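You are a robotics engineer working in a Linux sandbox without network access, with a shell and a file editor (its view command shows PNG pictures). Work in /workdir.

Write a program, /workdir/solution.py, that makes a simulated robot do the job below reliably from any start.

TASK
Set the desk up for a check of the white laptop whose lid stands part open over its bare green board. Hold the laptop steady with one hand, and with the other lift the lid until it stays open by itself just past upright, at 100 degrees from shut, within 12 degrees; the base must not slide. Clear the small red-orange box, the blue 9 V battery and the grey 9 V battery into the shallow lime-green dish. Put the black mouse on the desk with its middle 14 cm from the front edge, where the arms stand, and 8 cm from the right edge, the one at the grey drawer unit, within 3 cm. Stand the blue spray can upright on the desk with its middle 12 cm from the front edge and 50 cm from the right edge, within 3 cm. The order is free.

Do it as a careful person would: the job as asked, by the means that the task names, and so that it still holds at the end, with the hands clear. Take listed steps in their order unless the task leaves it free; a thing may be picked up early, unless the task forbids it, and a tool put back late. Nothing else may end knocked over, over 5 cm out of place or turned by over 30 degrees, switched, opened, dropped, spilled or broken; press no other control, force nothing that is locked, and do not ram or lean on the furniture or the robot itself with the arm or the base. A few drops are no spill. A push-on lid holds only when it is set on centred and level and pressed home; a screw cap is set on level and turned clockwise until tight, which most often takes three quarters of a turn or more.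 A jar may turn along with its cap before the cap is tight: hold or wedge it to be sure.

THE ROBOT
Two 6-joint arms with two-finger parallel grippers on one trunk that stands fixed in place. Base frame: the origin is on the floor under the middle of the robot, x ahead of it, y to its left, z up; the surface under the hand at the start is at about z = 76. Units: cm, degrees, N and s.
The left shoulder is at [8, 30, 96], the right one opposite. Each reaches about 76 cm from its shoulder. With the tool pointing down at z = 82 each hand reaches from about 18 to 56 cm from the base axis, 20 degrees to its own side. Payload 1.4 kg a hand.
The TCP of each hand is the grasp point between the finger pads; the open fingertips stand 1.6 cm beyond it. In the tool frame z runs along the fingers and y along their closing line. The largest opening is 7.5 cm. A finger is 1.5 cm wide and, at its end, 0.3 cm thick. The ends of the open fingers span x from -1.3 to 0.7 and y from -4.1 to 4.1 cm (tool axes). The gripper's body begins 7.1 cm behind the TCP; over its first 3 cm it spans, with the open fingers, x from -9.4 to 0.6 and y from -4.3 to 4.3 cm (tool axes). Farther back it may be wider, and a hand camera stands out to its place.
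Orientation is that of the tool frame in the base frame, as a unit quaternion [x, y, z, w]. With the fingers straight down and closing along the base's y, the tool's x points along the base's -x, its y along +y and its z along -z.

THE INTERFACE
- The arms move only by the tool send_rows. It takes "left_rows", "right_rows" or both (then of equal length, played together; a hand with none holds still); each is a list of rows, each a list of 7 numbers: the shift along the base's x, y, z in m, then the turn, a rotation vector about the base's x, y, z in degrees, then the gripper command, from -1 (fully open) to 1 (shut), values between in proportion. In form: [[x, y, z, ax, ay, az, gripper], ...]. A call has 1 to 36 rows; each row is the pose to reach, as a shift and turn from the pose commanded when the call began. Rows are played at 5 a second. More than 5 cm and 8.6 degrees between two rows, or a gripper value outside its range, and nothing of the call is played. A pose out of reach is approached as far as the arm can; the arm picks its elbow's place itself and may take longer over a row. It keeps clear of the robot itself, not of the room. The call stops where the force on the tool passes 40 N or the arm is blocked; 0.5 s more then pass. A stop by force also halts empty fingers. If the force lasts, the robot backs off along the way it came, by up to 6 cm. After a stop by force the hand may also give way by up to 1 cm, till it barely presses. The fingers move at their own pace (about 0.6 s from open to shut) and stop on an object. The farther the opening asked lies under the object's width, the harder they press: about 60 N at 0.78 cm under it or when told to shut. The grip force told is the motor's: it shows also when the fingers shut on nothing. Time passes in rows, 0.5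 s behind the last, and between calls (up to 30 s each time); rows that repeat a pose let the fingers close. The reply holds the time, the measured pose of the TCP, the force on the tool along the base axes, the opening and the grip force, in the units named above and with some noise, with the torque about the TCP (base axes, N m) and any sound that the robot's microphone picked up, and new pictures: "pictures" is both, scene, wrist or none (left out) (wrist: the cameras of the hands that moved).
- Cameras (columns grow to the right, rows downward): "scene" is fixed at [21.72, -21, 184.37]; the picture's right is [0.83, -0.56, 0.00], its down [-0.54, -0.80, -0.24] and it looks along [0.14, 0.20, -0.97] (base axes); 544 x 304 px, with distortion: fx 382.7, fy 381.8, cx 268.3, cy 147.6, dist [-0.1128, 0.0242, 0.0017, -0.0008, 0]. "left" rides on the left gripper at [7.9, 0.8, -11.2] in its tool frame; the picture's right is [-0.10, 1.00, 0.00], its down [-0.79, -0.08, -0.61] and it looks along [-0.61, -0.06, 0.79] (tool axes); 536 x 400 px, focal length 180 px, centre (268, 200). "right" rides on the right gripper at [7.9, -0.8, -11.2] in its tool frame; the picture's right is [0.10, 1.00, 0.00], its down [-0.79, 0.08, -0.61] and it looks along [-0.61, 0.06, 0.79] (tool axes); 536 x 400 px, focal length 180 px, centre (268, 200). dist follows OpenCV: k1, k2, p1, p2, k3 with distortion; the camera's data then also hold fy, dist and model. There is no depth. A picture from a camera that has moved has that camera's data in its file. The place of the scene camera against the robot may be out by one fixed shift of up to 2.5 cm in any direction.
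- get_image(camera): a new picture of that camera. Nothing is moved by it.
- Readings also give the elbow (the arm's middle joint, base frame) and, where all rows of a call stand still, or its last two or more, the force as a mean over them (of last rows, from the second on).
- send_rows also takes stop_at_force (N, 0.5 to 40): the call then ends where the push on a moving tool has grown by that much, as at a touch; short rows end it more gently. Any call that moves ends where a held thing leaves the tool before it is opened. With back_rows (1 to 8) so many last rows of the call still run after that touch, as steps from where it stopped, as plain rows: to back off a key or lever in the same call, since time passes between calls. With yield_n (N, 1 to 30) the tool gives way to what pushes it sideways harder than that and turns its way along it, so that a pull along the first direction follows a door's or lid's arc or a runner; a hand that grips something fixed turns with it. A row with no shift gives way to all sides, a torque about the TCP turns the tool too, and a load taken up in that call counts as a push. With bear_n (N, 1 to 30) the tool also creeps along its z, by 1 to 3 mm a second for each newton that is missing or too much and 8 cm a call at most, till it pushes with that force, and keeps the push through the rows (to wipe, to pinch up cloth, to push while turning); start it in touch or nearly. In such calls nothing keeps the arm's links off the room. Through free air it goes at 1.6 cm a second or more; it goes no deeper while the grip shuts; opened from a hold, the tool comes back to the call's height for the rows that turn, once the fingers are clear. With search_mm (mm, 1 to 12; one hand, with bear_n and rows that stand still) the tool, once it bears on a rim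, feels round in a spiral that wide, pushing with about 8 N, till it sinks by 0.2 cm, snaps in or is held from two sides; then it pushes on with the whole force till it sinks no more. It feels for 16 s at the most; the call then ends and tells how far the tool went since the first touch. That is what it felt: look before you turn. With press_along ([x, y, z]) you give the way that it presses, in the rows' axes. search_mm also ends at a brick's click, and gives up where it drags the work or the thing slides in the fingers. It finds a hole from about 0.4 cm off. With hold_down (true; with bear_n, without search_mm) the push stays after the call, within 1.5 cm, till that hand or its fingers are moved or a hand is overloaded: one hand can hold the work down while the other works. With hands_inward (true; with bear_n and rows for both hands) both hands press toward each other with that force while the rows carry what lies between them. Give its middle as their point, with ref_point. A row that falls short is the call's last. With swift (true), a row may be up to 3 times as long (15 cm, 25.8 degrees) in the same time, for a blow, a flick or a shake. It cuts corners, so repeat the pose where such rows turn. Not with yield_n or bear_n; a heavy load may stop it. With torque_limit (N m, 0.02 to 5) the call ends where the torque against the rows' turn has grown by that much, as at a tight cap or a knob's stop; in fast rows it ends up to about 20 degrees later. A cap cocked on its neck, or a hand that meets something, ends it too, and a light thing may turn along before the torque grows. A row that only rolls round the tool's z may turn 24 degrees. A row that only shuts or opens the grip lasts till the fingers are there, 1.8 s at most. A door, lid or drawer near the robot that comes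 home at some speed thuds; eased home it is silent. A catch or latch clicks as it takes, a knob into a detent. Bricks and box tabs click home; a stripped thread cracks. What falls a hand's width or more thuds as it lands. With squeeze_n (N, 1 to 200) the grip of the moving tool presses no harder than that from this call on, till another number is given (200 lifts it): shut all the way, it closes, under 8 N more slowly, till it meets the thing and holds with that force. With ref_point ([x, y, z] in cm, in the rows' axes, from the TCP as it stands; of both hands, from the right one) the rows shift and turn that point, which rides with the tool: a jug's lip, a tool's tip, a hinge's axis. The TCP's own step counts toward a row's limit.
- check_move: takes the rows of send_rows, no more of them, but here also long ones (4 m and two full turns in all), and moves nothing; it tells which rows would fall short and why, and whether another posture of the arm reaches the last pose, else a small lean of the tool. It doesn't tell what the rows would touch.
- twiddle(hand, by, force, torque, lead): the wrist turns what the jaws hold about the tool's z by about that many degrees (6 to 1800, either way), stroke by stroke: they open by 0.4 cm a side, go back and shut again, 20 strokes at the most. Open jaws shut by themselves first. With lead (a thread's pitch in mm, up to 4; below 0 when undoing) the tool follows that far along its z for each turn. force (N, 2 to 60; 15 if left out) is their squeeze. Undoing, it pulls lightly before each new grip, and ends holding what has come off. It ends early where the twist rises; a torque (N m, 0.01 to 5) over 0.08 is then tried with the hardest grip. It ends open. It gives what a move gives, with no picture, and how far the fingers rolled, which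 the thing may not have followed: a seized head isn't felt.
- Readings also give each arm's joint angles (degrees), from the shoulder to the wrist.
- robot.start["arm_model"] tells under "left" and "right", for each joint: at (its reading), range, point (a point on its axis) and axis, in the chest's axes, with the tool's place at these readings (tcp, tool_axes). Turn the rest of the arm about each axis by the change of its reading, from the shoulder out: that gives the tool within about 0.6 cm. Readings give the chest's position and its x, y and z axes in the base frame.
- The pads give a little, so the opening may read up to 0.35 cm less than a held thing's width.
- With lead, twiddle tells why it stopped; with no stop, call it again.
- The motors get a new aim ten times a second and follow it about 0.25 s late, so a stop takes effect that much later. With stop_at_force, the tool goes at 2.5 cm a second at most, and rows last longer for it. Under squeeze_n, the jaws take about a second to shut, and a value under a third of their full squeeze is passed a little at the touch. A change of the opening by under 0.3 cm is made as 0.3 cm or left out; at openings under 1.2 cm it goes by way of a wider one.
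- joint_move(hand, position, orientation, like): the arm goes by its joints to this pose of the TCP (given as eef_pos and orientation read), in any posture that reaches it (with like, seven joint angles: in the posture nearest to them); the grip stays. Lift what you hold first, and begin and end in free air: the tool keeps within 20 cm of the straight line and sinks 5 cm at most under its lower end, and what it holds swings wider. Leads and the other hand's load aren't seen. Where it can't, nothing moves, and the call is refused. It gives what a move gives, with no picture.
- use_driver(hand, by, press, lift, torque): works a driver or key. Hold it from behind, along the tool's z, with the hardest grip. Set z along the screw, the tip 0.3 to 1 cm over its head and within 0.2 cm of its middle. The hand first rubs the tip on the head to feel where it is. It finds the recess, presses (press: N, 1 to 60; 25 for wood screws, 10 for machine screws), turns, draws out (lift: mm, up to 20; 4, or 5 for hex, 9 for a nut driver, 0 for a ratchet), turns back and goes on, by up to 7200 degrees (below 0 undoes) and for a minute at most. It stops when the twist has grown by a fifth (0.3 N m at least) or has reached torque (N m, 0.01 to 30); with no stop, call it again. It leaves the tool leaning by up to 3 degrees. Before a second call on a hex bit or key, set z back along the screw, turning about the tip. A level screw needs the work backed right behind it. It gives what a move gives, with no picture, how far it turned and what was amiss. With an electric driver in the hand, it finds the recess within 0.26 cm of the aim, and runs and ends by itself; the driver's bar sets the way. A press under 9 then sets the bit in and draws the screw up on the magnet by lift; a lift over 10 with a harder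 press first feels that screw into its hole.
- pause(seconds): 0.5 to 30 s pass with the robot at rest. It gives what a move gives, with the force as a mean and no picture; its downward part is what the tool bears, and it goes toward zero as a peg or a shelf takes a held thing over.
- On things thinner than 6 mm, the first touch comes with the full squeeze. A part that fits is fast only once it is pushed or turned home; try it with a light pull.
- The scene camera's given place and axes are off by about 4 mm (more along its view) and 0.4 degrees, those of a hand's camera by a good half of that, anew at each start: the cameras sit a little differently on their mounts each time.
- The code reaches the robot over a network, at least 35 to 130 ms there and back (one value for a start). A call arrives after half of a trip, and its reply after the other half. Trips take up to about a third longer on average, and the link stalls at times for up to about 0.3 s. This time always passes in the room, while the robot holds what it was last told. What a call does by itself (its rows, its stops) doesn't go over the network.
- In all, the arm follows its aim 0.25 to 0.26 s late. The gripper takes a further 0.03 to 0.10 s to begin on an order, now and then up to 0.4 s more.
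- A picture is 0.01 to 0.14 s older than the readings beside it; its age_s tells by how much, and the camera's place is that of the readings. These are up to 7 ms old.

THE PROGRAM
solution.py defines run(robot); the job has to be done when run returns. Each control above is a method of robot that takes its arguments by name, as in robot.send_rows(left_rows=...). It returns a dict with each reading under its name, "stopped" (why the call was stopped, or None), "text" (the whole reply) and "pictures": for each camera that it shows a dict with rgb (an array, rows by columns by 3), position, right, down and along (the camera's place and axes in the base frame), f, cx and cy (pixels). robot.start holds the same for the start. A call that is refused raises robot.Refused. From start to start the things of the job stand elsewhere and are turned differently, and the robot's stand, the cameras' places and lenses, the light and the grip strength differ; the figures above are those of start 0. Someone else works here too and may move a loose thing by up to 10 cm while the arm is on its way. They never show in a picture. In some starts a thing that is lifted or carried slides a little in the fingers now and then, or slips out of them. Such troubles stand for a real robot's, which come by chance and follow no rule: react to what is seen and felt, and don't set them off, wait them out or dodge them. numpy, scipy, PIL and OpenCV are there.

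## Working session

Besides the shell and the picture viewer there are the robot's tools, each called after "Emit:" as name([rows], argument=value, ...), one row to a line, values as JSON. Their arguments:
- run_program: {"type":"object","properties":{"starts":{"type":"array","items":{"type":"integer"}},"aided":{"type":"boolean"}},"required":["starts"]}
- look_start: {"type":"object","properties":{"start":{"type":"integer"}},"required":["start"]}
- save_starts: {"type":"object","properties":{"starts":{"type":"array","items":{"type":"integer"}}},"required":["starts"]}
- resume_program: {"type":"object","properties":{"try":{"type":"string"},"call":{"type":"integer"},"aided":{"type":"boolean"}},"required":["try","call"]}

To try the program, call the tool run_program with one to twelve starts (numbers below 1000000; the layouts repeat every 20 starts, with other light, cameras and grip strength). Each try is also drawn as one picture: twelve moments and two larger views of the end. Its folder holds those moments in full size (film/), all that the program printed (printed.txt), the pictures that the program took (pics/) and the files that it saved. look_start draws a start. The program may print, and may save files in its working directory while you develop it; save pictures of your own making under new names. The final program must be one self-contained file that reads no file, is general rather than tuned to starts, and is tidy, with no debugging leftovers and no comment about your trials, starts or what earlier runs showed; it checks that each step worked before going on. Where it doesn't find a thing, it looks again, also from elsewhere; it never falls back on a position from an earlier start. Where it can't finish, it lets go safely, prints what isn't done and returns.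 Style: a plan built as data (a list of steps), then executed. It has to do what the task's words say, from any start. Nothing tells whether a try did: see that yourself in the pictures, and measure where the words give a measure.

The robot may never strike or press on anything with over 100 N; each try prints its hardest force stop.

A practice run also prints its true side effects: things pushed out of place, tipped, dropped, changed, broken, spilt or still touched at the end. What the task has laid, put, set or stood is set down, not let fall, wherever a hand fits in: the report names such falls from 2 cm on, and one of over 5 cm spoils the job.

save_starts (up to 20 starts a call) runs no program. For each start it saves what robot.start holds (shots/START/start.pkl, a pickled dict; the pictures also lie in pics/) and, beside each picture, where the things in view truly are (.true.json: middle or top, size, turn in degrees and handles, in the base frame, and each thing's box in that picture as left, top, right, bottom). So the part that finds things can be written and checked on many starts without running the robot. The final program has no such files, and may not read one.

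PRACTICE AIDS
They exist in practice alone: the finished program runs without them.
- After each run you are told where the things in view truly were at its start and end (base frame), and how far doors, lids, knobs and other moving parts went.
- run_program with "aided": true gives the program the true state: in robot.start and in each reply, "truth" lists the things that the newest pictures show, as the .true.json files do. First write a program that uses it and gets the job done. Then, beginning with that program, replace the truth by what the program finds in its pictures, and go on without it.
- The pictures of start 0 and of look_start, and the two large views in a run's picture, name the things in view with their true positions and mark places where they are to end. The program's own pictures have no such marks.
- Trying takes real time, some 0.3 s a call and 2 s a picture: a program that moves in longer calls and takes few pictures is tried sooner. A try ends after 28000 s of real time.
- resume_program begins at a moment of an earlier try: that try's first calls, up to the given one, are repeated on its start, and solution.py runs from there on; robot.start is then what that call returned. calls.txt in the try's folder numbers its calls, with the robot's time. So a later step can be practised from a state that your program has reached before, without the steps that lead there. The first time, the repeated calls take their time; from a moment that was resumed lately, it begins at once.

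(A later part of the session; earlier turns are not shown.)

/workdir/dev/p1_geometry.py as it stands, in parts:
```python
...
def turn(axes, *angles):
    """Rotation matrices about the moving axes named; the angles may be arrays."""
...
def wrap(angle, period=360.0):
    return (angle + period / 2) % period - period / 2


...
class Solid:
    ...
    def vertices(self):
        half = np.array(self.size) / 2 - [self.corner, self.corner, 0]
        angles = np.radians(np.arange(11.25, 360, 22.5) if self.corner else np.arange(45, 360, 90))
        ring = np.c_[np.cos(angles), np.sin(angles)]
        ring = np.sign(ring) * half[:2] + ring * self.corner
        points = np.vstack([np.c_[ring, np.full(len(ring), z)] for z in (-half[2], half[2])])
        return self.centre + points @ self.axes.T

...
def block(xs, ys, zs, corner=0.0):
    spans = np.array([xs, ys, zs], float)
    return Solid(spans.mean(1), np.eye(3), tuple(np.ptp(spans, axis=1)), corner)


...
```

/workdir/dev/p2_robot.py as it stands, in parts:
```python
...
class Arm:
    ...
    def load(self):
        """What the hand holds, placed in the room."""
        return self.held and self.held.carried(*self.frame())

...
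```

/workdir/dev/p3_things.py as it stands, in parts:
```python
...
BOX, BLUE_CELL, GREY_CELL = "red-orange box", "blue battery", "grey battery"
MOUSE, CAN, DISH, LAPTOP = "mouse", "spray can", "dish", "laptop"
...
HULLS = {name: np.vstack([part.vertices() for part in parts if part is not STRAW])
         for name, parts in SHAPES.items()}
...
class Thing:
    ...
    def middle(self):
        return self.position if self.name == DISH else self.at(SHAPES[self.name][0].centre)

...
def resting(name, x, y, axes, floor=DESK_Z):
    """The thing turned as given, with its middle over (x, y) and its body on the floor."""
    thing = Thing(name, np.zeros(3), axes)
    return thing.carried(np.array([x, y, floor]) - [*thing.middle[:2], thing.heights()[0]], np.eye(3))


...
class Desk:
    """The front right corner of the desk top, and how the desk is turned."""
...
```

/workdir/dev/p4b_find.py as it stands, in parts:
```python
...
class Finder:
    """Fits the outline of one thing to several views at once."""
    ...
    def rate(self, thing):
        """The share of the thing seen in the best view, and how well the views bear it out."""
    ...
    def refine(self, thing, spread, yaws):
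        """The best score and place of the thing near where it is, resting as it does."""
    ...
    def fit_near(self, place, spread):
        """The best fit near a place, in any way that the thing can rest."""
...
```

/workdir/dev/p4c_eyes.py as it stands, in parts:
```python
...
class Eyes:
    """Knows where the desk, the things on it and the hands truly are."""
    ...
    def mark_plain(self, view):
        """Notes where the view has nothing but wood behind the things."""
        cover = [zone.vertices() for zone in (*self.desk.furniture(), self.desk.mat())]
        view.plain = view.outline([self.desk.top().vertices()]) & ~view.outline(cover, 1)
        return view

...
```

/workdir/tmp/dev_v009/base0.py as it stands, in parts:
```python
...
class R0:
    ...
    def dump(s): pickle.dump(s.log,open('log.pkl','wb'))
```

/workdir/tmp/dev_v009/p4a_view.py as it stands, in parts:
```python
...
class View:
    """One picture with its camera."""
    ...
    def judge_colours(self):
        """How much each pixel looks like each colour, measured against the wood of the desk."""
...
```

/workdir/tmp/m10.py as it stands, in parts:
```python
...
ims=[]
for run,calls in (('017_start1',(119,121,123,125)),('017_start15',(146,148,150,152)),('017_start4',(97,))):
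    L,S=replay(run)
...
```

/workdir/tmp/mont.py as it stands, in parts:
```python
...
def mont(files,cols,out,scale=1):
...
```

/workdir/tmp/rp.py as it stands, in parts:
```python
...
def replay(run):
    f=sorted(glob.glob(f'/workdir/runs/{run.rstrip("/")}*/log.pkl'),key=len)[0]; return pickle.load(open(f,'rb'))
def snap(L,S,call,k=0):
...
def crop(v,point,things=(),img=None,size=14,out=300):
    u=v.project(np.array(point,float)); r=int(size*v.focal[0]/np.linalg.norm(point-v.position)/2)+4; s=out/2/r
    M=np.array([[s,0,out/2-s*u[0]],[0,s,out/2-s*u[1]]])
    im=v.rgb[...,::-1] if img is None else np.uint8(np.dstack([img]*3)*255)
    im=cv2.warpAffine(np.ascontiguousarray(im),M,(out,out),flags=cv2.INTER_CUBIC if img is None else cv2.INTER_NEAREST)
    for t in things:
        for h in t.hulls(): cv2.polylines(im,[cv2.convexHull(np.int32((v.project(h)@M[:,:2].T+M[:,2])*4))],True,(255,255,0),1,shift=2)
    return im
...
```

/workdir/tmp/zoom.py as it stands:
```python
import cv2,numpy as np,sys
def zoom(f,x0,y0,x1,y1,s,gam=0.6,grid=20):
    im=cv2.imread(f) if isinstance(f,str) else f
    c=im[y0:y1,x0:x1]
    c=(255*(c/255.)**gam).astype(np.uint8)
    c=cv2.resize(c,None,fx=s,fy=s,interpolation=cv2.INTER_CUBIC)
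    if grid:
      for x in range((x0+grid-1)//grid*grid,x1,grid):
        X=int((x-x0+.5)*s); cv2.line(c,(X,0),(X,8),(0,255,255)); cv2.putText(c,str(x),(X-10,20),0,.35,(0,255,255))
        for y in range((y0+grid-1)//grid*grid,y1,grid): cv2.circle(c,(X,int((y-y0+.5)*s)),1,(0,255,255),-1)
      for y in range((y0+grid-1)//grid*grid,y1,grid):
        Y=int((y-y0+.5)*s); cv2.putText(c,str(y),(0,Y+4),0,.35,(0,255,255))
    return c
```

```bash
cd /workdir; cat shots/1/pics/*scene*.true.json 2>/dev/null | head -80; ls shots/1 shots/1/*; cat runs/017_start1/debug.txt | head -120
```

```text
{"time_s": 0.0, "things": [{"name": "opened laptop", "centre": [61.7, -9.3, 76.9], "size": [27.9, 18.6, 1.8], "yaw": -100.0, "tilt": 0, "foot_top_z": [76.0, 77.8], "box": [311, 117, 372, 222]}, {"name": "laptop lid", "centre": [66.1, -10.1, 85.7], "handles": [[61.1, -9.1, 92.9]], "moves": "turns", "axis": [0.18, 0.98, 0.0], "pivot": [73.4, 2.8, 78.2], "now": 55.0, "shut_open": [0.0, 130.0], "box": [352, 108, 397, 223]}, {"name": "wireless mouse", "centre": [29.7, -18.9, 77.5], "size": [4.6, 7.0, 3.0], "yaw": -171.0, "tilt": 0, "foot_top_z": [76.0, 79.0], "box": [247, 228, 267, 251]}, {"name": "bare desk edge", "top": [37.5, 41.0, 76.0], "size": [132.0, 24.0], "yaw": -90.0}, {"name": "small orange box", "centre": [36.6, 13.8, 77.2], "size": [2.4, 3.0, 2.4], "yaw": -135.0, "tilt": 0, "foot_top_z": [76.0, 78.4], "box": [234, 115, 247, 127]}, {"name": "green parts dish", "centre": [34.8, 0.8, 76.9], "size": [15.0, 11.0, 1.8], "yaw": -104.0, "tilt": 0, "foot_top_z": [76.0, 77.8], "box": [228, 138, 272, 195]}, {"name": "9 V battery", "centre": [59.3, 17.0, 78.4], "size": [2.6, 1.8, 4.8], "yaw": 99.0, "tilt": 0, "foot_top_z": [76.0, 80.8], "box": [307, 76, 318, 90]}, {"name": "9 V battery", "centre":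 [47.0, -4.3, 78.4], "size": [2.6, 1.8, 4.8], "yaw": -114.0, "tilt": 0, "foot_top_z": [76.0, 80.8], "box": [294, 163, 302, 174]}, {"name": "contact cleaner can", "centre": [52.8, 27.8, 81.3], "size": [4.6, 4.6, 10.6], "yaw": -30.0, "tilt": 0, "foot_top_z": [76.0, 86.6], "box": [269, 39, 287, 66]}, {"name": "spray button", "centre": [51.6, 28.0, 87.7], "handles": [[52.8, 27.8, 88.7]], "moves": "slides", "axis": [0.0, 0.0, -1.0], "now": -0.0, "shut_open": [0.0, 0.2], "box": [238, 41, 282, 51]}, {"name": "old toothbrush", "centre": [66.0, 25.7, 77.3], "size": [16.4, 1.6, 1.5], "yaw": 37.0, "tilt": 4, "foot_top_z": [76.0, 78.5], "box": [306, 26, 338, 73]}, {"name": "touchpad bracket", "centre": [64.8, 45.2, 76.2], "size": [12.2, 5.7, 0.2], "yaw": -94.0, "tilt": 0, "foot_top_z": [76.1, 76.3], "box": [281, -18, 309, 12]}, {"name": "keyboard ribbon", "centre": [71.8, 31.5, 77.2], "corners": [[77.0, 32.5, 77.0], [66.8, 32.8, 76.5], [66.8, 30.4, 76.9], [76.8, 30.1, 77.0]], "top_z": 78.1, "own_corners": [[66.8, 32.8, 76.5], [66.8, 30.4, 76.9], [76.8, 30.1, 77.0], [77.0, 32.5, 77.0]], "lies_open": 1.0, "box": [316, 17, 351, 34]}, {"name": "laptop fan", "centre": [59.9, 0.2, 77.2], "moves": "turns", "axis": [0.0, 0.0, 1.0], "pivot": [59.9, 0.2, 77.2], "now": 0.0, "shut_open": [0.0, 360.0], "box": [331, 134, 338, 142]}, {"name": "woven work mat", "centre": [77.3, 30.0, 76.1], "size": [45.0, 31.1, 0.1], "yaw": -92.0, "tilt": 0, "foot_top_z": [76.0, 76.1], "box": [282, -18, 426, 111]}, {"name": "laptop top case", "centre": [78.3, 32.9, 76.8], "size": [28.7, 18.7, 1.4], "yaw": -93.0, "tilt": 0, "foot_top_z": [76.1, 77.5], "box": [307, -18, 397, 68]}]}shots/1/start.pkl

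shots/1:
pics
start.pkl

shots/1/pics:
000_left.json
000_left.png
000_left.true.json
000_right.json
000_right.png
000_right.true.json
000_scene.json
000_scene.png
000_scene.true.json
[  5 t=  9.6]   align [-0.3   1.98  0.54  1.88 -3.95  0.06]
[  5 t=  9.6]   align [0.6  1.74 0.17 3.95 1.02 0.32]
desk Desk(corner=array([ 25.25, -30.  ,  76.  ]), yaw=np.float64(0.0)) shift [-0.15 -1.86 -0.  ] [(array([-0.38,  0.27,  0.54]), array([-4.37,  0.33,  0.02])), (array([0.51, 0.03, 0.15]), array([2.54, 3.38, 0.12]))]
[  5 t=  9.6] look 3  | lapt 61.7,-10.0 -10 lid 54 (e -0.0,-0.7 0) | dish 35.0,-0.2 76 (e 0.2,-1.0 -0) | spra 52.4,27.0 171 (e -0.4,-0.8 21) | mous 29.9,-20.2 12 (e 0.2,-1.3 4) | red- 36.6,12.8 51 (e 0.0,-1.0 6) | blue 59.1,16.0 -85 (e -0.2,-1.0 -4) | grey 47.2,-5.3 49 (e 0.2,-1.0 -17)  2.8s
[  5 t=  9.6]   grip left [ 36.3  13.   78.3 -38.8  10.    0. ] open 5.8 merit 5.6 5.2s
Step: put the red-orange box into the dish
[  5 t=  9.6]   grip left [ 36.3  13.   78.3 -38.8  10.    0. ] open 5.8 merit 5.6 5.4s
[  7 t= 20.7]   align [-0.09 -1.67 -0.12  0.25  0.31  0.04]
[  7 t= 20.7] look 1  | red- 36.6,12.8 40 (e -0.0,-1.0 -5)  0.1s
[  7 t= 20.7]   grip left [ 36.3  13.1  78.3 -50.   10.    0. ] open 5.8 merit 5.7 0.8s
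[  9 t= 24.0] look 1  | red- 36.7,12.9 50 (e 0.1,-0.9 5)  0.2s
[  9 t= 24.0]   grip left [ 36.4  13.1  78.3 -40.   10.    0. ] open 5.8 merit 6.0 1.9s
[ 12 t= 29.3]   lower left [ 36.4  13.1  78.3 -40.   10.    0. ] from [-0.12  0.05] miss [ 0.06  0.06  0.13 -0.13  0.19  0.04] calls 1 F [ 1.  -1.   3.1]
[ 13 t= 32.1]   jaws left 0 -> 2.33
[ 14 t= 32.1]   load red- shift [-0.04  0.03 -0.  ] model-true [ 0.1 -0.8  0. ] bottom 0.0 w 2.33
[ 16 t= 34.1]   load red- shift [0. 0. 0.] model-true [ 0.1 -0.8 -0. ] bottom 3.5 w 2.33
[ 18 t= 36.5]   load red- shift [0. 0. 0.] model-true [ 0.2 -0.9  0. ] bottom 4.0 w 2.33
[ 18 t= 36.5] look 1  | dish 34.8,-0.3 76 (e -0.0,-1.1 0) MISSING {'blue battery'} 0.1s
[ 19 t= 36.5] look 2  MISSING {'blue battery'} 0.6s
[ 21 t= 39.6]   load red- shift [0. 0. 0.] model-true [ 0.2 -0.8  0.1] bottom 3.7 w 2.33
[ 21 t= 39.6] look 1  | dish 34.7,-0.1 76 (e -0.1,-0.9 0)  0.1s
[ 23 t= 41.7]   load red- shift [0. 0. 0.] model-true [ 0.3 -0.8 -0. ] bottom 3.8 w 2.33
[ 23 t= 41.7] look 1  | dish 34.8,-0.4 75 (e -0.0,-1.2 -1)  0.1s
[ 25 t= 45.5]   lower left [  35.8    3.8   78.5 -100.3   10.3   -0.1] from [ 0.14 -0.19] miss [0.09 0.   0.22 0.19 0.06 0.24] calls 1 F [0.3 0.6 3.3]
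[ 26 t= 47.3]   jaws left 5.7 -> 5.73
[ 32 t= 54.6]   align [-1.83  0.68  0.06 -0.07 -0.47 -0.09]
[ 32 t= 54.6] look 3  | lapt 61.7,-10.1 -10 lid 55 (e -0.0,-0.8 0) | dish 35.0,-0.3 76 (e 0.2,-1.1 0) | spra 52.5,26.9 171 (e -0.3,-0.9 21) | mous 29.9,-20.1 12 (e 0.2,-1.2 4) | blue 59.1,16.1 -85 (e -0.2,-0.9 -4) | grey 47.2,-5.2 75 (e 0.2,-0.9 9) | red- 35.7,3.3 -24 (e 0.1,-1.0 -14)  0.7s
[ 32 t= 54.6]   grip left [58.6 16.  79.9  5.  30.   0. ] open 4.8 merit 1.2 1.0s
[ 32 t= 54.6]   grip right [47.1 -5.6 78.7 75.  10.   0. ] open 5.2 merit 5.6 1.9s
Step: put the grey battery into the dish
[ 32 t= 54.6]   grip right [47.1 -5.6 78.7 75.  10.   0. ] open 5.2 merit 5.6 3.3s
[ 34 t= 64.8]   align [-0.13 -2.24 -0.69 -1.1   0.22  0.04]
[ 34 t= 64.8] look 1  | grey 47.1,-5.5 65 (e 0.1,-1.2 -1)  0.1s
[ 34 t= 64.8]   grip right [47.  -5.8 78.7 65.  10.   0. ] open 5.2 merit 5.7 0.7s
[ 36 t= 67.4] look 1  | grey 47.1,-5.4 65 (e 0.1,-1.1 -1)  0.1s
[ 36 t= 67.4]   grip right [47.  -5.7 78.7 65.  10.   0. ] open 5.2 merit 6.6 0.8s
[ 39 t= 72.9]   lower right [47.  -5.7 78.7 65.  10.   0. ] from [0.19 0.09] miss [ 0.06  0.16 -0.05  0.17  0.22 -0.22] calls 1 F [0.1 0.3 2.7]
[ 40 t= 75.9]   jaws right 0 -> 1.69
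[ 41 t= 75.9]   load grey shift [ 0.  0. -0.] model-true [ 0.1 -1.1  0.1] bottom 0.1 w 1.69
[ 43 t= 77.9]   load grey shift [0. 0. 0.] model-true [ 0.1 -1.1 -0. ] bottom 2.9 w 1.69
[ 45 t= 79.3]   load grey shift [0. 0. 0.] model-true [ 0.1 -1.1 -0. ] bottom 4.1 w 1.69
[ 47 t= 81.8]   load grey shift [0. 0. 0.] model-true [ 0.1 -1.1  0. ] bottom 4.5 w 1.69
[ 47 t= 81.8] look 1  | dish 34.9,-0.1 76 (e 0.1,-0.9 0)  0.1s
[ 49 t= 83.8]   load grey shift [0. 0. 0.] model-true [ 0.  -1.1  0.1] bottom 4.3 w 1.69
[ 49 t= 83.8] look 1  | dish 34.8,-0.0 78 (e 0.0,-0.8 2)  0.1s
[ 51 t= 85.7]   load grey shift [0. 0. 0.] model-true [ 0.  -1.3  0.1] bottom 4.2 w 1.69
[ 51 t= 85.7] look 1  | dish 34.8,-0.1 78 (e -0.0,-0.9 2)  0.1s
[ 53 t= 87.5]   load grey shift [0. 0. 0.] model-true [-0.  -1.2  0.1] bottom 4.0 w 1.69
[ 53 t= 87.5] look 1  | dish 35.0,-0.1 76 (e 0.2,-0.9 0)  0.1s
[ 57 t= 93.5]   lower right [33.9 -4.3 78.5 80.   9.6  0.2] from [-0.05 -0.01] miss [-0.08  0.02  0.17  0.03 -0.06 -0.12] calls 1 F [-0.2  0.3  3.9]
[ 58 t= 95.3]   jaws right 5.1 -> 5.09
[ 64 t=102.7]   align [ 2.18  1.04  0.42  0.71 -1.18  0.04]
[ 64 t=102.7] look 3  | lapt 61.7,-10.0 -10 lid 54 (e -0.0,-0.7 0) | dish 35.0,-0.4 75 (e 0.2,-1.2 -1) | spra 52.5,27.0 171 (e -0.3,-0.8 21) | mous 29.9,-20.1 14 (e 0.2,-1.2 5) | blue 59.1,16.1 -84 (e -0.2,-0.9 -3) | red- 35.7,3.1 -20 (e 0.1,-1.2 -10) | grey 34.0,-3.7 -95 (e -0.0,-1.0 5)  0.9s
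[ 64 t=102.7]   grip left [58.6 16.  79.9  6.2 30.   0. ] open 6.0 merit 1.7 1.4s
[ 64 t=102.7]   grip right [ 30.  -20.4  78.  103.8  10.    0. ] open 7.5 merit 5.3 1.4s
Step: stand the mouse 14 cm from the front and 8 cm from the right
[ 64 t=102.7]   grip right [ 30.  -20.4  78.  103.8  10.    0. ] open 7.5 merit 5.3 1.2s
[ 66 t=111.7]   align [-0.54 -1.35 -0.22 -0.63  0.11 -0.08]
[ 66 t=111.7] look 1  | mous 29.8,-20.1 5 (e 0.1,-1.2 -4)  0.1s
[ 66 t=111.7]   grip right [ 29.9 -20.5  78.   95.   10.    0. ] open 7.5 merit 5.5 0.8s
[ 68 t=114.7] look 1  | mous 29.8,-20.2 7 (e 0.1,-1.3 -2)  0.1s
[ 68 t=114.7]   grip right [ 29.9 -20.5  78.   97.5  10.    0. ] open 7.5 merit 6.4 0.8s
[ 70 t=119.0]   lower right [ 29.9 -20.5  78.   97.5  10.    0. ] from [-0.21 -0.02] miss [-0.06  0.21 -0.01  0.01  0.06  0.26] calls 1 F [-0.8 -0.2  3.7]
[ 71 t=121.6]   jaws right 0 -> 4.46
[ 72 t=121.6]   load mous shift [ 0.01 -0.05 -0.  ] model-true [ 0.  -1.3  0. ] bottom 0.0 w 4.46
[ 74 t=123.1]   load mous shift [0. 0. 0.] model-true [ 0.  -1.4  0.1] bottom 1.6 w 4.46
[ 76 t=125.6]   load mous shift [0. 0. 0.] model-true [ 0.1 -1.3  0. ] bottom 1.8 w 4.46
[ 78 t=127.4]   load mous shift [0. 0. 0.] model-true [ 0.1 -1.3  0.1] bottom 1.7 w 4.46
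[ 80 t=129.1]   load mous shift [0. 0. 0.] model-true [ 0.1 -1.3 -0. ] bottom 1.7 w 4.46
[ 82 t=132.3]   lower right [ 39.3 -22.1  77.6  97.6  10.1   0.2] from [-0.1   0.03] miss [ 0.08 -0.04  0.21 -0.3  -0.03 -0.07] calls 1 F [0.2 0.6 2.7]
[ 83 t=134.1]   jaws right 7.5 -> 7.5
[ 89 t=141.4]   align [ 0.98  0.79  0.33 -0.16 -0.41 -0.59]
[ 89 t=141.4] look 3  | lapt 61.7,-10.0 -10 lid 55 (e -0.0,-0.7 0) | dish 35.0,-0.3 78 (e 0.2,-1.1 2) | spra 52.4,26.9 171 (e -0.4,-0.9 21) | blue 59.1,16.1 -84 (e -0.2,-0.9 -3) | red- 35.7,3.1 -18 (e 0.1,-1.2 -8) | grey 34.0,-3.8 -96 (e 0.0,-1.1 4) | mous 39.5,-21.9 12 (e 0.3,-1.1 4)  0.7s
[ 89 t=141.4]   grip left [58.6 16.  79.9  6.2 30.   0. ] open 6.0 merit 1.7 0.9s
[ 89 t=141.4]   grip left [ 52.1  27.2  83.7 315.   20.    0. ] open 7.5 merit 4.0 1.0s
Step: stand the spray can 12 cm from the front and 50 cm from the right
[ 89 t=141.4]   grip left [ 52.1  27.2  83.7 315.   20.    0. ] open 7.5 merit 4.0 1.1s
[ 91 t=148.5] look 1  | spra 52.6,27.0 171 (e -0.2,-0.8 21)  0.1s
[ 91 t=148.5]   grip left [ 52.3  27.3  83.7 315.   20.    0. ] open 7.5 merit 4.7 0.6s
[ 93 t=153.6]   lower left [ 52.3  27.3  83.7 315.   20.    0. ] from [ 0.11 -0.24] miss [ 0.22  0.05 -0.02 -0.3   0.26  0.37] calls 1 F [-0.4 -0.5  1.7]
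[ 94 t=156.5]   jaws left 0 -> 4.51
[ 95 t=156.5]   load spra shift [-0.28  0.28 -0.  ] model-true [ 0.2 -0.6 -0. ] bottom -0.0 w 4.51
[ 98 t=159.2]   load spra shift [-0.  -0.  -0.3] model-true [-0.2 -0.4  0. ] bottom 1.7 w 4.51
[100 t=161.5]   load spra shift [-0.  -0.  -0.1] model-true [-0.2 -0.3 -0. ] bottom 2.1 w 4.51
[102 t=163.6]   load spra shift [-0.  -0.  -0.2] model-true [-0.1 -0.4 -0.1] bottom 2.1 w 4.51
[104 t=165.6]   load spra shift [-0.  -0.  -0.1] model-true [-0.1 -0.5 -0.1] bottom 2.2 w 4.51
[106 t=167.4]   load spra shift [-0.  -0.  -0.1] model-true [-0.1 -0.5 -0.1] bottom 2.2 w 4.51
[108 t=169.3]   load spra shift [-0.  -0.  -0.2] model-true [-0.2 -0.5 -0.1] bottom 2.3 w 4.51
[111 t=173.4]   lower left [ 37.3  19.9  83.3 -51.3  20.3   0.5] from [-0.22  0.03] miss [-0.17  0.04  0.16  0.21 -0.33 -0.15] calls 1 F [-0.3 -0.8  1.4]
[112 t=175.3]   jaws left 6.7 -> 6.71
[117 t=180.4]   align [-0.76  0.87 -0.16 -0.03 -0.29 -0.07]
[117 t=180.4] look 3  | lapt 61.7,-10.0 -10 lid 54 (e -0.0,-0.7 0) | dish 35.0,-0.4 76 (e 0.2,-1.2 0) | blue 59.1,16.2 -81 (e -0.2,-0.8 -0) | red- 35.7,3.4 -18 (e 0.1,-0.9 -8) | grey 34.0,-3.8 -98 (e -0.0,-1.1 2) | mous 39.4,-21.8 11 (e 0.2,-1.0 2) | spra 37.2,19.4 165 (e -0.0,-1.0 21)  1.1s
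[117 t=180.4]   grip left [58.6 16.1 79.9  8.8 30.   0. ] open 6.0 merit 1.7 1.1s
Step: put the blue battery into the dish
[117 t=180.4]   grip left [58.6 16.1 79.9  8.8 30.   0. ] open 6.0 merit 1.7 1.4s
[119 t=187.6]   align [ 0.29 -1.58  1.14 -0.09 -0.97 -0.07]
[119 t=187.6] look 1  | blue 59.2,16.1 84 (e -0.1,-0.9 -15)  0.1s
[119 t=187.6]   grip left [58.7 16.2 78.7 -6.2 30.   0. ] open 3.9 merit 1.3 0.8s
[121 t=190.4]   align [-0.65  0.15 -0.89  0.53  1.59 -0.12]
[121 t=190.4] look 1  | blue 59.1,16.1 -70 (e -0.2,-0.9 11)  0.1s
[121 t=190.4]   grip left [ 58.9  16.6  79.9 -70.   40.    0. ] open 5.2 merit 3.7 0.8s
[123 t=195.2] look 1  | blue 59.1,16.2 76 (e -0.2,-0.8 -23)  0.1s
[123 t=195.2]   grip left [ 58.6  16.3  79.9 -13.8  40.    0. ] open 3.9 merit 0.2 0.7s
[123 t=195.2]   route left [ 59.  17.  83. -70.  39.   0.] [ 59.  17.  84. -70.  39.   0.] [ 59.  16.  83. -14.  40.   0.] 0.1s
[125 t=199.6] look 1  | blue 59.2,16.2 -75 (e -0.1,-0.8 6)  0.1s
[125 t=199.6]   grip left [ 59.1  16.7  79.9 -75.   40.    0. ] open 5.2 merit 3.2 0.7s
[125 t=199.6]   route left [ 58.  16.  83. -14.  40.   0.] [ 58.  16.  84. -14.  40.   0.] [ 59.  17.  83. -75.  40.   0.] 0.1s
[127 t=204.2] look 1  | blue 59.2,16.2 78 (e -0.1,-0.8 -22)  0.1s
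[127 t=204.2]   grip left [ 58.7  16.3  79.9 -12.5  40.    0. ] open 3.9 merit 0.2 1.1s
[130 t=209.8] look 1  | blue 59.2,16.1 -74 (e -0.1,-0.9 6)  0.1s
[130 t=209.8]   grip left [ 59.1  16.6  79.9 -73.8  40.    0. ] open 5.2 merit 3.4 1.0s
[132 t=214.3] look 1  | blue 59.2,16.3 80 (e -0.1,-0.7 -20)  0.1s
[132 t=214.3]   grip left [ 58.7  16.4  79.9 -10.   40.    0. ] open 3.9 merit -0.1 0.5s
[134 t=218.3] look 1  | blue 59.0,16.2 46 (e -0.3,-0.8 -54)  0.1s
[134 t=218.3]   grip left [58.7 15.8 79.9 46.2 40.   0. ] open 5.2 merit 3.5 1.5s
Trouble: the blue battery does not stay in sight under the hand
[140 t=229.9]   align [-0.46  1.08 -0.32  0.1  -0.8   0.06]
[140 t=229.9] look 3  | lapt 61.7,-10.1 -10 lid 54 (e -0.0,-0.8 0) | dish 34.9,-0.4 78 (e 0.1,-1.2 2) | blue 59.0,16.1 -82 (e -0.3,-0.9 -2) | red- 35.7,3.3 -5 (e 0.1,-1.0 5) | grey 34.0,-3.7 -96 (e -0.0,-1.0 4) | mous 39.4,-21.8 9 (e 0.2,-1.0 -0) | spra 37.1,19.5 162 (e -0.1,-0.9 18)  0.8s
[140 t=229.9]   grip left [58.5 16.1 79.9  7.5 30.   0. ] open 6.0 merit 1.7 1.1s
Step: put the blue battery into the dish
```

```bash
cd /workdir/tmp; cat > m11.py <<'EOF'
from rp import *
ims=[]
for run,calls in (('017_start1',(119,121,123,134,34,36)),('017_start15',(146,148,150))):
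    L,S=replay(run)
    for c in calls:
        V,desk,T,w=snap(L,S,c); n=w[0]; k=T[n]
        x=min([x for x in V[0].truth if x['name']=='9 V battery'],key=lambda x:np.linalg.norm(np.array(x['centre'])-k.middle))
        t=resting(n,*k.middle[:2],turn('Z',x['yaw']))
        f=Finder(n,V,desk,[t for t in T.values() if t.name!=n])
        s,t=f.refine(t,0.6,[0])
        ims.append(crop(V[0],k.middle,[],size=8,out=300)); ims.append(crop(V[0],k.middle,[t],size=8,out=300))
mont(ims,6,'a.png')
EOF
python3 m11.py; ls a.png ../a.png 2>/dev/null; cat mont.py
```

```text
a.png
import cv2,sys,numpy as np
def mont(files,cols,out,scale=1):
    ims=[cv2.imread(f) if isinstance(f,str) else f for f in files]
    h=max(i.shape[0] for i in ims); w=max(i.shape[1] for i in ims)
    rows=(len(ims)+cols-1)//cols
    M=np.zeros((rows*h,cols*w,3),np.uint8)
    for k,i in enumerate(ims):
        M[k//cols*h:k//cols*h+i.shape[0],k%cols*w:k%cols*w+i.shape[1]]=i
    if scale!=1: M=cv2.resize(M,None,fx=scale,fy=scale,interpolation=cv2.INTER_CUBIC if scale>1 else cv2.INTER_AREA)
    cv2.imwrite(out,M)
if __name__=='__main__':
    mont(sys.argv[4:],int(sys.argv[2]),sys.argv[1],float(sys.argv[3]))
```

View /workdir/tmp/a.png

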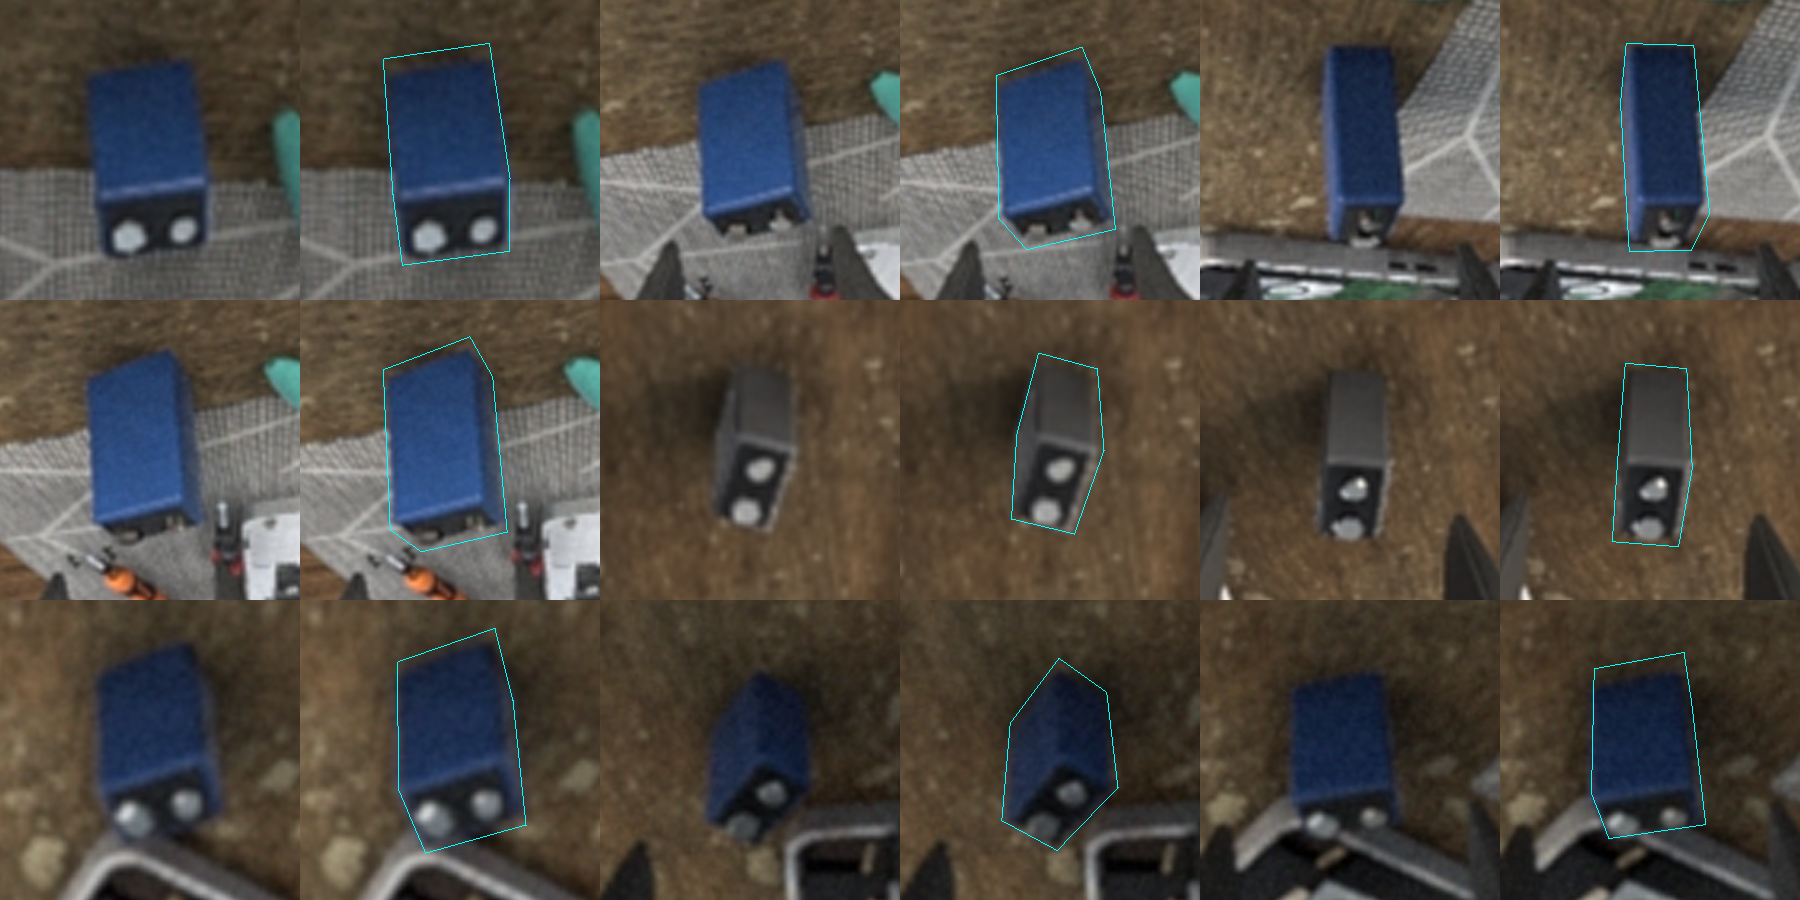

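```bash
cd /workdir/tmp; cat > m12.py <<'EOF'
from rp import *
import glob
data=[]
for f in sorted(glob.glob('/workdir/runs/0[01]*/log.pkl')):
    run=f.split('/')[-2]
    if int(run[:3]) not in (9,11,12,17): continue
    try: L,S=pickle.load(open(f,'rb'))
    except Exception as e: continue
    for s in S:
        if len(s['views'])==1 and len(s['wanted'])==1 and s['wanted'][0] in (BLUE_CELL,GREY_CELL,BOX,MOUSE):
            try: V,desk,T,w=snap(L,S,s['call'])
            except Exception as e: print('x',run,e); continue
            n=w[0]; k=T[n]; tn={BOX:'small orange box',MOUSE:'wireless mouse'}.get(n,'9 V battery')
            c=[x for x in (V[0].truth or []) if x['name']==tn]
            if not c: continue
            x=min(c,key=lambda x:np.linalg.norm(np.array(x['centre'])-k.middle))
            if np.linalg.norm(np.array(x['centre'])-k.middle)>2.5 or x['tilt']>10: continue
            data.append((run,s['call'],V[0],desk,T,n,x))
print(len(data))
import collections
print(collections.Counter((d[0],d[5]) for d in data))
# thin out
out=[]; cnt=collections.Counter()
for d in data:
    cnt[d[0],d[5]]+=1
    if cnt[d[0],d[5]]<=8: 
        v=d[2]; out.append((d[0],d[1],v.__dict__,(d[3].corner,d[3].yaw),{n:(t.position,t.axes,t.lid) for n,t in d[4].items()},d[5],d[6]))
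pickle.dump(out,open('close.pkl','wb')); print(len(out))
EOF
python3 m12.py; ls -la close.pkl
```

```text
-rw-r--r-- 1 agent agent 868845504 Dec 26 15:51 close.pklbash:  4990 Killed                     python3 m12.py
```

```bash
cd /workdir/tmp; rm close.pkl; free -m; df -h /workdir | tail -1; cat > m12.py <<'EOF'
from rp import *
import glob,collections
out=[]; cnt=collections.Counter()
for f in sorted(glob.glob('/workdir/runs/0[01]*/log.pkl')):
    run=f.split('/')[-2]
    if int(run[:3]) not in (9,11,12,17): continue
    try: L,S=pickle.load(open(f,'rb'))
    except Exception as e: continue
    for s in S:
        if len(s['views'])==1 and len(s['wanted'])==1 and s['wanted'][0] in (BLUE_CELL,GREY_CELL,BOX,MOUSE):
            n=s['wanted'][0]; 
            if cnt[run,n]>=8: continue
            r=L[s['call']][2]
            if not r.get('pictures'): continue
            k=Thing(n,*s['things'][n]); tn={BOX:'small orange box',MOUSE:'wireless mouse'}.get(n,'9 V battery')
            c=[x for x in (r.get('truth') or []) if x['name']==tn]
            if not c: continue
            x=min(c,key=lambda x:np.linalg.norm(np.array(x['centre'])-k.middle))
            if np.linalg.norm(np.array(x['centre'])-k.middle)>2.5 or x['tilt']>10: continue
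            cnt[run,n]+=1
            out.append((run,s,list(r['pictures'].values())[0],n,x))
    del L,S
pickle.dump(out,open('close.pkl','wb')); print(len(out),cnt)
EOF
python3 m12.py; ls -la close.pkl
```

```text
               total        used        free      shared  buff/cache   available
Mem:            3984         244        3840          13          47        3739
Swap:              0           0           0
/dev/vda        252G  3.5G   78G   5% /
148 Counter({('012_start1', 'blue battery'): 8, ('017_start1', 'blue battery'): 8, ('017_start15', 'blue battery'): 8, ('009_start3', 'mouse'): 6, ('009_start0', 'blue battery'): 5, ('009_start1', 'blue battery'): 4, ('009_start3', 'grey battery'): 4, ('017_start15', 'mouse'): 4, ('009_start2', 'blue battery'): 3, ('009_start2', 'grey battery'): 3, ('012_start14', 'red-orange box'): 3, ('012_start2', 'blue battery'): 3, ('012_start3', 'grey battery'): 3, ('017_start3', 'blue battery'): 3, ('009_start0', 'red-orange box'): 2, ('009_start0', 'grey battery'): 2, ('009_start0', 'mouse'): 2, ('009_start1', 'red-orange box'): 2, ('009_start1', 'grey battery'): 2, ('009_start1', 'mouse'): 2, ('009_start2', 'red-orange box'): 2, ('009_start2', 'mouse'): 2, ('009_start3', 'red-orange box'): 2, ('009_start3', 'blue battery'): 2, ('012_start1', 'red-orange box'): 2, ('012_start1', 'grey battery'): 2, ('012_start1', 'mouse'): 2, ('012_start14', 'blue battery'): 2, ('012_start14', 'grey battery'): 2, ('012_start14', 'mouse'): 2, ('012_start2', 'red-orange box'): 2, ('012_start2', 'grey battery'): 2, ('012_start2', 'mouse'): 2, ('012_start3', 'red-orange box'): 2, ('012_start3', 'blue battery'): 2, ('017_start1', 'red-orange box'): 2, ('017_start1', 'grey battery'): 2, ('017_start1', 'mouse'): 2, ('017_start15', 'grey battery'):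 2, ('017_start15', 'red-orange box'): 2, ('017_start3', 'red-orange box'): 2, ('017_start3', 'grey battery'): 2, ('017_start3', 'mouse'): 2, ('017_start4', 'red-orange box'): 2, ('017_start4', 'blue battery'): 2, ('017_start4', 'grey battery'): 2, ('017_start4', 'mouse'): 2, ('017_start5', 'red-orange box'): 2, ('017_start5', 'blue battery'): 2, ('017_start5', 'grey battery'): 2, ('017_start5', 'mouse'): 2, ('017_start7', 'red-orange box'): 2, ('017_start7', 'blue battery'): 2, ('017_start7', 'grey battery'): 2, ('017_start7', 'mouse'): 2, ('012_start3', 'mouse'): 1})
-rw-r--r-- 1 agent agent 99395175 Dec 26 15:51 close.pkl
```

```bash
cd /workdir/tmp; cat > cl.py <<'EOF'
from rp import *
def closeups(names):
    for run,s,p,n,x in pickle.load(open('/workdir/tmp/close.pkl','rb')):
        if n not in names: continue
        pos,ax,hid=s['views'][0]
        v=View(p); v.position,v.axes=pos,ax; v.hidden=np.unpackbits(hid)[:v.light.size].reshape(v.light.shape)>0; v.rgb=p['rgb']; v.judge_colours()
        desk=Desk(*s['desk']); Eyes.mark_plain(type('E',(),{'desk':desk}),v)
        T={m:Thing(m,*y) for m,y in s['things'].items()}
        yield run,s['call'],v,desk,T,n,x
EOF
cat > m13.py <<'EOF'
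from cl import *
def hull(a,b,h,r,term):
    H=[block((-a/2,a/2),(-b/2,b/2),(0,h),r).vertices()]
    if term: H.append(block((-1.0,1.0),(-0.35,0.35),(h,4.8),0.34).vertices())
    return np.vstack(H)
variants={'old':hull(2.6,1.8,4.8,0,0),'a':hull(2.6,1.7,4.5,0,0),'b':hull(2.6,1.7,4.5,0.2,1),'c':hull(2.6,1.7,4.5,0.2,0),'d':hull(2.5,1.6,4.4,0.2,0),'e':hull(2.5,1.6,4.4,0,0),'f':hull(2.4,1.5,4.3,0,0),'g':hull(2.5,1.6,4.4,0.25,1)}
R={k:[] for k in variants}; tags=[]
for run,c,v,desk,T,n,x in closeups((BLUE_CELL,GREY_CELL)):
    f=Finder(n,[v],desk,[t for t in T.values() if t.name!=n]); tags.append((run,c,n[:4]))
    for k,H in variants.items():
        HULLS[n]=H; t=f.fit_near(T[n].middle,1.2)
        R[k].append((wrap(t.yaw-x['yaw'],180) if t.upright else 99,f.rate(t)[1]))
    print(tags[-1],[round(R[k][-1][0]) for k in variants])
for k in variants:
    a=np.array(R[k]); e=np.abs(a[:,0]); print(k,'mean',e.mean().round(1),'p90',np.percentile(e,90).round(1),'max',e.max().round(0),'rating',a[:,1].mean().round(2),a[:,1].min().round(2))
EOF
python3 m13.py
```

```text
('009_start0', 29, 'blue') [-7, -8, -12, -12, 99, 99, 99, 99]
('009_start0', 32, 'blue') [3, 8, 11, 12, 99, 99, 99, 99]
('009_start0', 34, 'blue') [-2, 99, 99, 99, 99, 99, 99, 99]
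('009_start0', 42, 'blue') [-6, -10, -10, -10, 99, -12, 99, 99]
('009_start0', 45, 'blue') [4, 7, 99, 99, 99, 99, 99, 99]
('009_start0', 63, 'grey') [2, 1, 2, 2, 20, 1, 20, 20]
('009_start0', 65, 'grey') [2, -2, -3, -3, -8, -8, -9, -8]
('009_start1', 28, 'blue') [-89, -28, -73, 90, -82, -88, -79, -72]
('009_start1', 30, 'blue') [31, -16, 57, 66, 65, 78, 82, 50]
('009_start1', 34, 'blue') [-6, -4, -4, -2, 2, -5, 3, 0]
('009_start1', 41, 'blue') [-90, -90, 84, 86, -90, -87, 89, -88]
('009_start1', 47, 'grey') [-4, -4, -8, -8, -11, -7, 99, -14]
('009_start1', 49, 'grey') [-2, -6, -14, -14, -14, -14, -14, -14]
('009_start2', 28, 'blue') [7, 14, 99, 16, 99, 99, 99, 99]
('009_start2', 30, 'blue') [-6, -9, -10, -10, -14, -12, -17, -16]
('009_start2', 32, 'blue') [4, 7, 8, 8, 13, 8, 13, 13]
('009_start2', 57, 'grey') [11, 13, 3, 2, 4, 16, 21, 6]
('009_start2', 59, 'grey') [-4, -2, -4, -3, -7, -4, -12, -4]
('009_start2', 61, 'grey') [0, -16, 2, -19, 2, -22, -27, 1]
('009_start3', 27, 'blue') [8, 11, 15, 15, 99, 16, 99, 99]
('009_start3', 29, 'blue') [1, 99, 99, 99, 99, 99, 99, 99]
('009_start3', 47, 'grey') [11, 8, 8, 8, 8, 7, 13, 6]
('009_start3', 49, 'grey') [-13, -13, -13, -17, -19, -18, -24, -14]
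('009_start3', 51, 'grey') [4, 6, 8, 8, 12, 10, 14, 14]
('009_start3', 53, 'grey') [0, -2, 17, -2, 99, 99, 99, 99]
('012_start1', 33, 'grey') [-1, -4, -7, -7, -12, -7, 99, -14]
('012_start1', 35, 'grey') [-1, -4, -6, -6, -11, -10, -11, -11]
('012_start1', 208, 'blue') [-12, 41, -14, -14, -18, -14, -15, -16]
('012_start1', 214, 'blue') [27, 21, -13, -10, -16, -28, -20, -9]
('012_start1', 216, 'blue') [-8, -2, -3, -4, -5, -4, -4, -2]
('012_start1', 219, 'blue') [10, 8, 10, 10, 14, 12, 12, 14]
('012_start1', 221, 'blue') [-18, -10, -13, -14, -16, -15, -14, -15]
('012_start1', 228, 'blue') [-5, -5, -9, 28, 31, -10, 40, 26]
('012_start1', 234, 'blue') [82, -83, -82, 76, -80, -82, -82, -84]
('012_start1', 240, 'blue') [-12, -9, -12, -12, -14, -12, -10, -8]
('012_start14', 54, 'blue') [8, 9, 13, 13, 99, 99, 99, 99]
('012_start14', 57, 'blue') [-1, -4, 2, 2, 99, 99, 99, 99]
('012_start14', 99, 'grey') [2, 7, 6, 6, 10, 7, 11, 11]
('012_start14', 101, 'grey') [1, -3, -2, 0, -9, -3, -10, -9]
('012_start2', 47, 'blue') [-23, -4, -3, -4, 20, 18, 26, 14]
('012_start2', 49, 'blue') [2, 1, -2, -2, 0, 2, 1, 1]
('012_start2', 51, 'blue') [13, 17, -3, 14, -3, 17, 17, 14]
('012_start2', 82, 'grey') [-8, -8, -8, -8, -14, -14, 14, 3]
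('012_start2', 84, 'grey') [-14, -18, 0, -12, -19, -19, -19, -18]
('012_start3', 50, 'grey') [-10, -12, -16, -16, -16, -16, 99, -19]
('012_start3', 52, 'grey') [6, 11, 11, 11, 13, 12, 99, 14]
('012_start3', 54, 'grey') [-6, -6, -8, -8, -12, -9, 99, -13]
('012_start3', 80, 'blue') [1, 1, -1, -2, 99, -2, 99, -6]
('012_start3', 82, 'blue') [-4, -10, -11, -11, 99, 99, 99, 99]
('017_start1', 34, 'grey') [-1, -5, -10, -10, 99, -11, 99, 99]
('017_start1', 36, 'grey') [-1, -5, -6, -6, -10, -10, -11, -10]
('017_start1', 119, 'blue') [-15, -15, -15, -16, -15, -15, -16, -15]
('017_start1', 121, 'blue') [11, 6, 6, 7, 6, 7, 11, 6]
('017_start1', 123, 'blue') [-23, -15, -25, -25, 84, -18, -48, 80]
('017_start1', 125, 'blue') [6, 5, 6, 5, 5, 4, 6, 4]
('017_start1', 127, 'blue') [-22, -20, -16, -24, -29, 78, -18, 77]
('017_start1', 130, 'blue') [6, 4, 5, 5, 5, 4, 4, 5]
('017_start1', 132, 'blue') [-20, -16, -16, -25, -31, -20, -49, -90]
('017_start1', 134, 'blue') [-54, 5, 6, -47, 6, 8, 8, 5]
('017_start15', 7, 'grey') [0, -3, -6, -6, -9, -7, 99, -10]
('017_start15', 9, 'grey') [-3, -3, -4, -4, -10, -10, -12, -12]
('017_start15', 146, 'blue') [-48, 7, 6, 6, -43, 10, -43, -40]
('017_start15', 148, 'blue') [-4, -6, -12, -12, -15, -12, -18, -14]
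('017_start15', 150, 'blue') [14, 12, 12, 12, 12, 11, 17, 11]
('017_start15', 152, 'blue') [-9, 99, 99, 99, 99, 99, 99, 99]
('017_start15', 154, 'blue') [16, 15, 11, 10, 7, 15, -45, 8]
('017_start15', 156, 'blue') [-6, 99, 99, 99, 99, 99, 99, 99]
('017_start15', 158, 'blue') [16, 12, 11, 14, -34, -48, -40, -34]
('017_start15', 160, 'blue') [-6, 99, 99, 99, 99, 99, 99, 99]
('017_start3', 34, 'grey') [7, 10, 12, 14, 18, 16, 99, 20]
('017_start3', 36, 'grey') [1, -14, -14, -14, -20, -18, 99, -18]
('017_start3', 61, 'blue') [-5, -6, -10, 99, 99, 99, 99, 99]
('017_start3', 63, 'blue') [6, 9, 11, 11, 99, 99, 99, 99]
('017_start3', 65, 'blue') [0, 99, 99, 99, 99, 99, 99, 99]
('017_start4', 34, 'blue') [5, 7, 12, 12, 99, 99, 99, 99]
('017_start4', 36, 'blue') [-6, -16, -16, -16, -18, -16, -22, -18]
('017_start4', 66, 'grey') [0, 7, 8, 4, 17, 17, 99, 17]
('017_start4', 68, 'grey') [-2, -3, -3, -10, -10, -10, 99, -11]
('017_start5', 34, 'blue') [0, 2, 6, 6, 11, 6, 12, 12]
('017_start5', 36, 'blue') [5, 8, 8, 8, -18, -15, -19, 12]
('017_start5', 78, 'grey') [1, -2, -4, -4, -8, -4, -6, -6]
('017_start5', 80, 'grey') [-2, -3, -2, -2, -9, -4, -9, -9]
('017_start7', 41, 'blue') [-4, -15, -15, -15, 99, 99, 99, 99]
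('017_start7', 43, 'blue') [3, 4, -14, -14, 99, 99, 99, 99]
('017_start7', 74, 'grey') [-5, -6, -6, -6, -10, -8, -11, -11]
('017_start7', 76, 'grey') [-8, -10, -9, -11, -16, -15, -15, -16]
old mean 10.8 p90 22.1 max 90.0 rating 0.94 0.0
a mean 16.9 p90 34.4 max 99.0 rating 0.95 0.0
b mean 20.2 p90 82.8 max 99.0 rating 0.95 0.0
c mean 21.8 p90 88.1 max 99.0 rating 0.95 0.0
d mean 40.2 p90 99.0 max 99.0 rating 0.94 0.0
e mean 35.1 p90 99.0 max 99.0 rating 0.94 0.0
f mean 51.7 p90 99.0 max 99.0 rating 0.93 0.0
g mean 39.7 p90 99.0 max 99.0 rating 0.94 0.0
```

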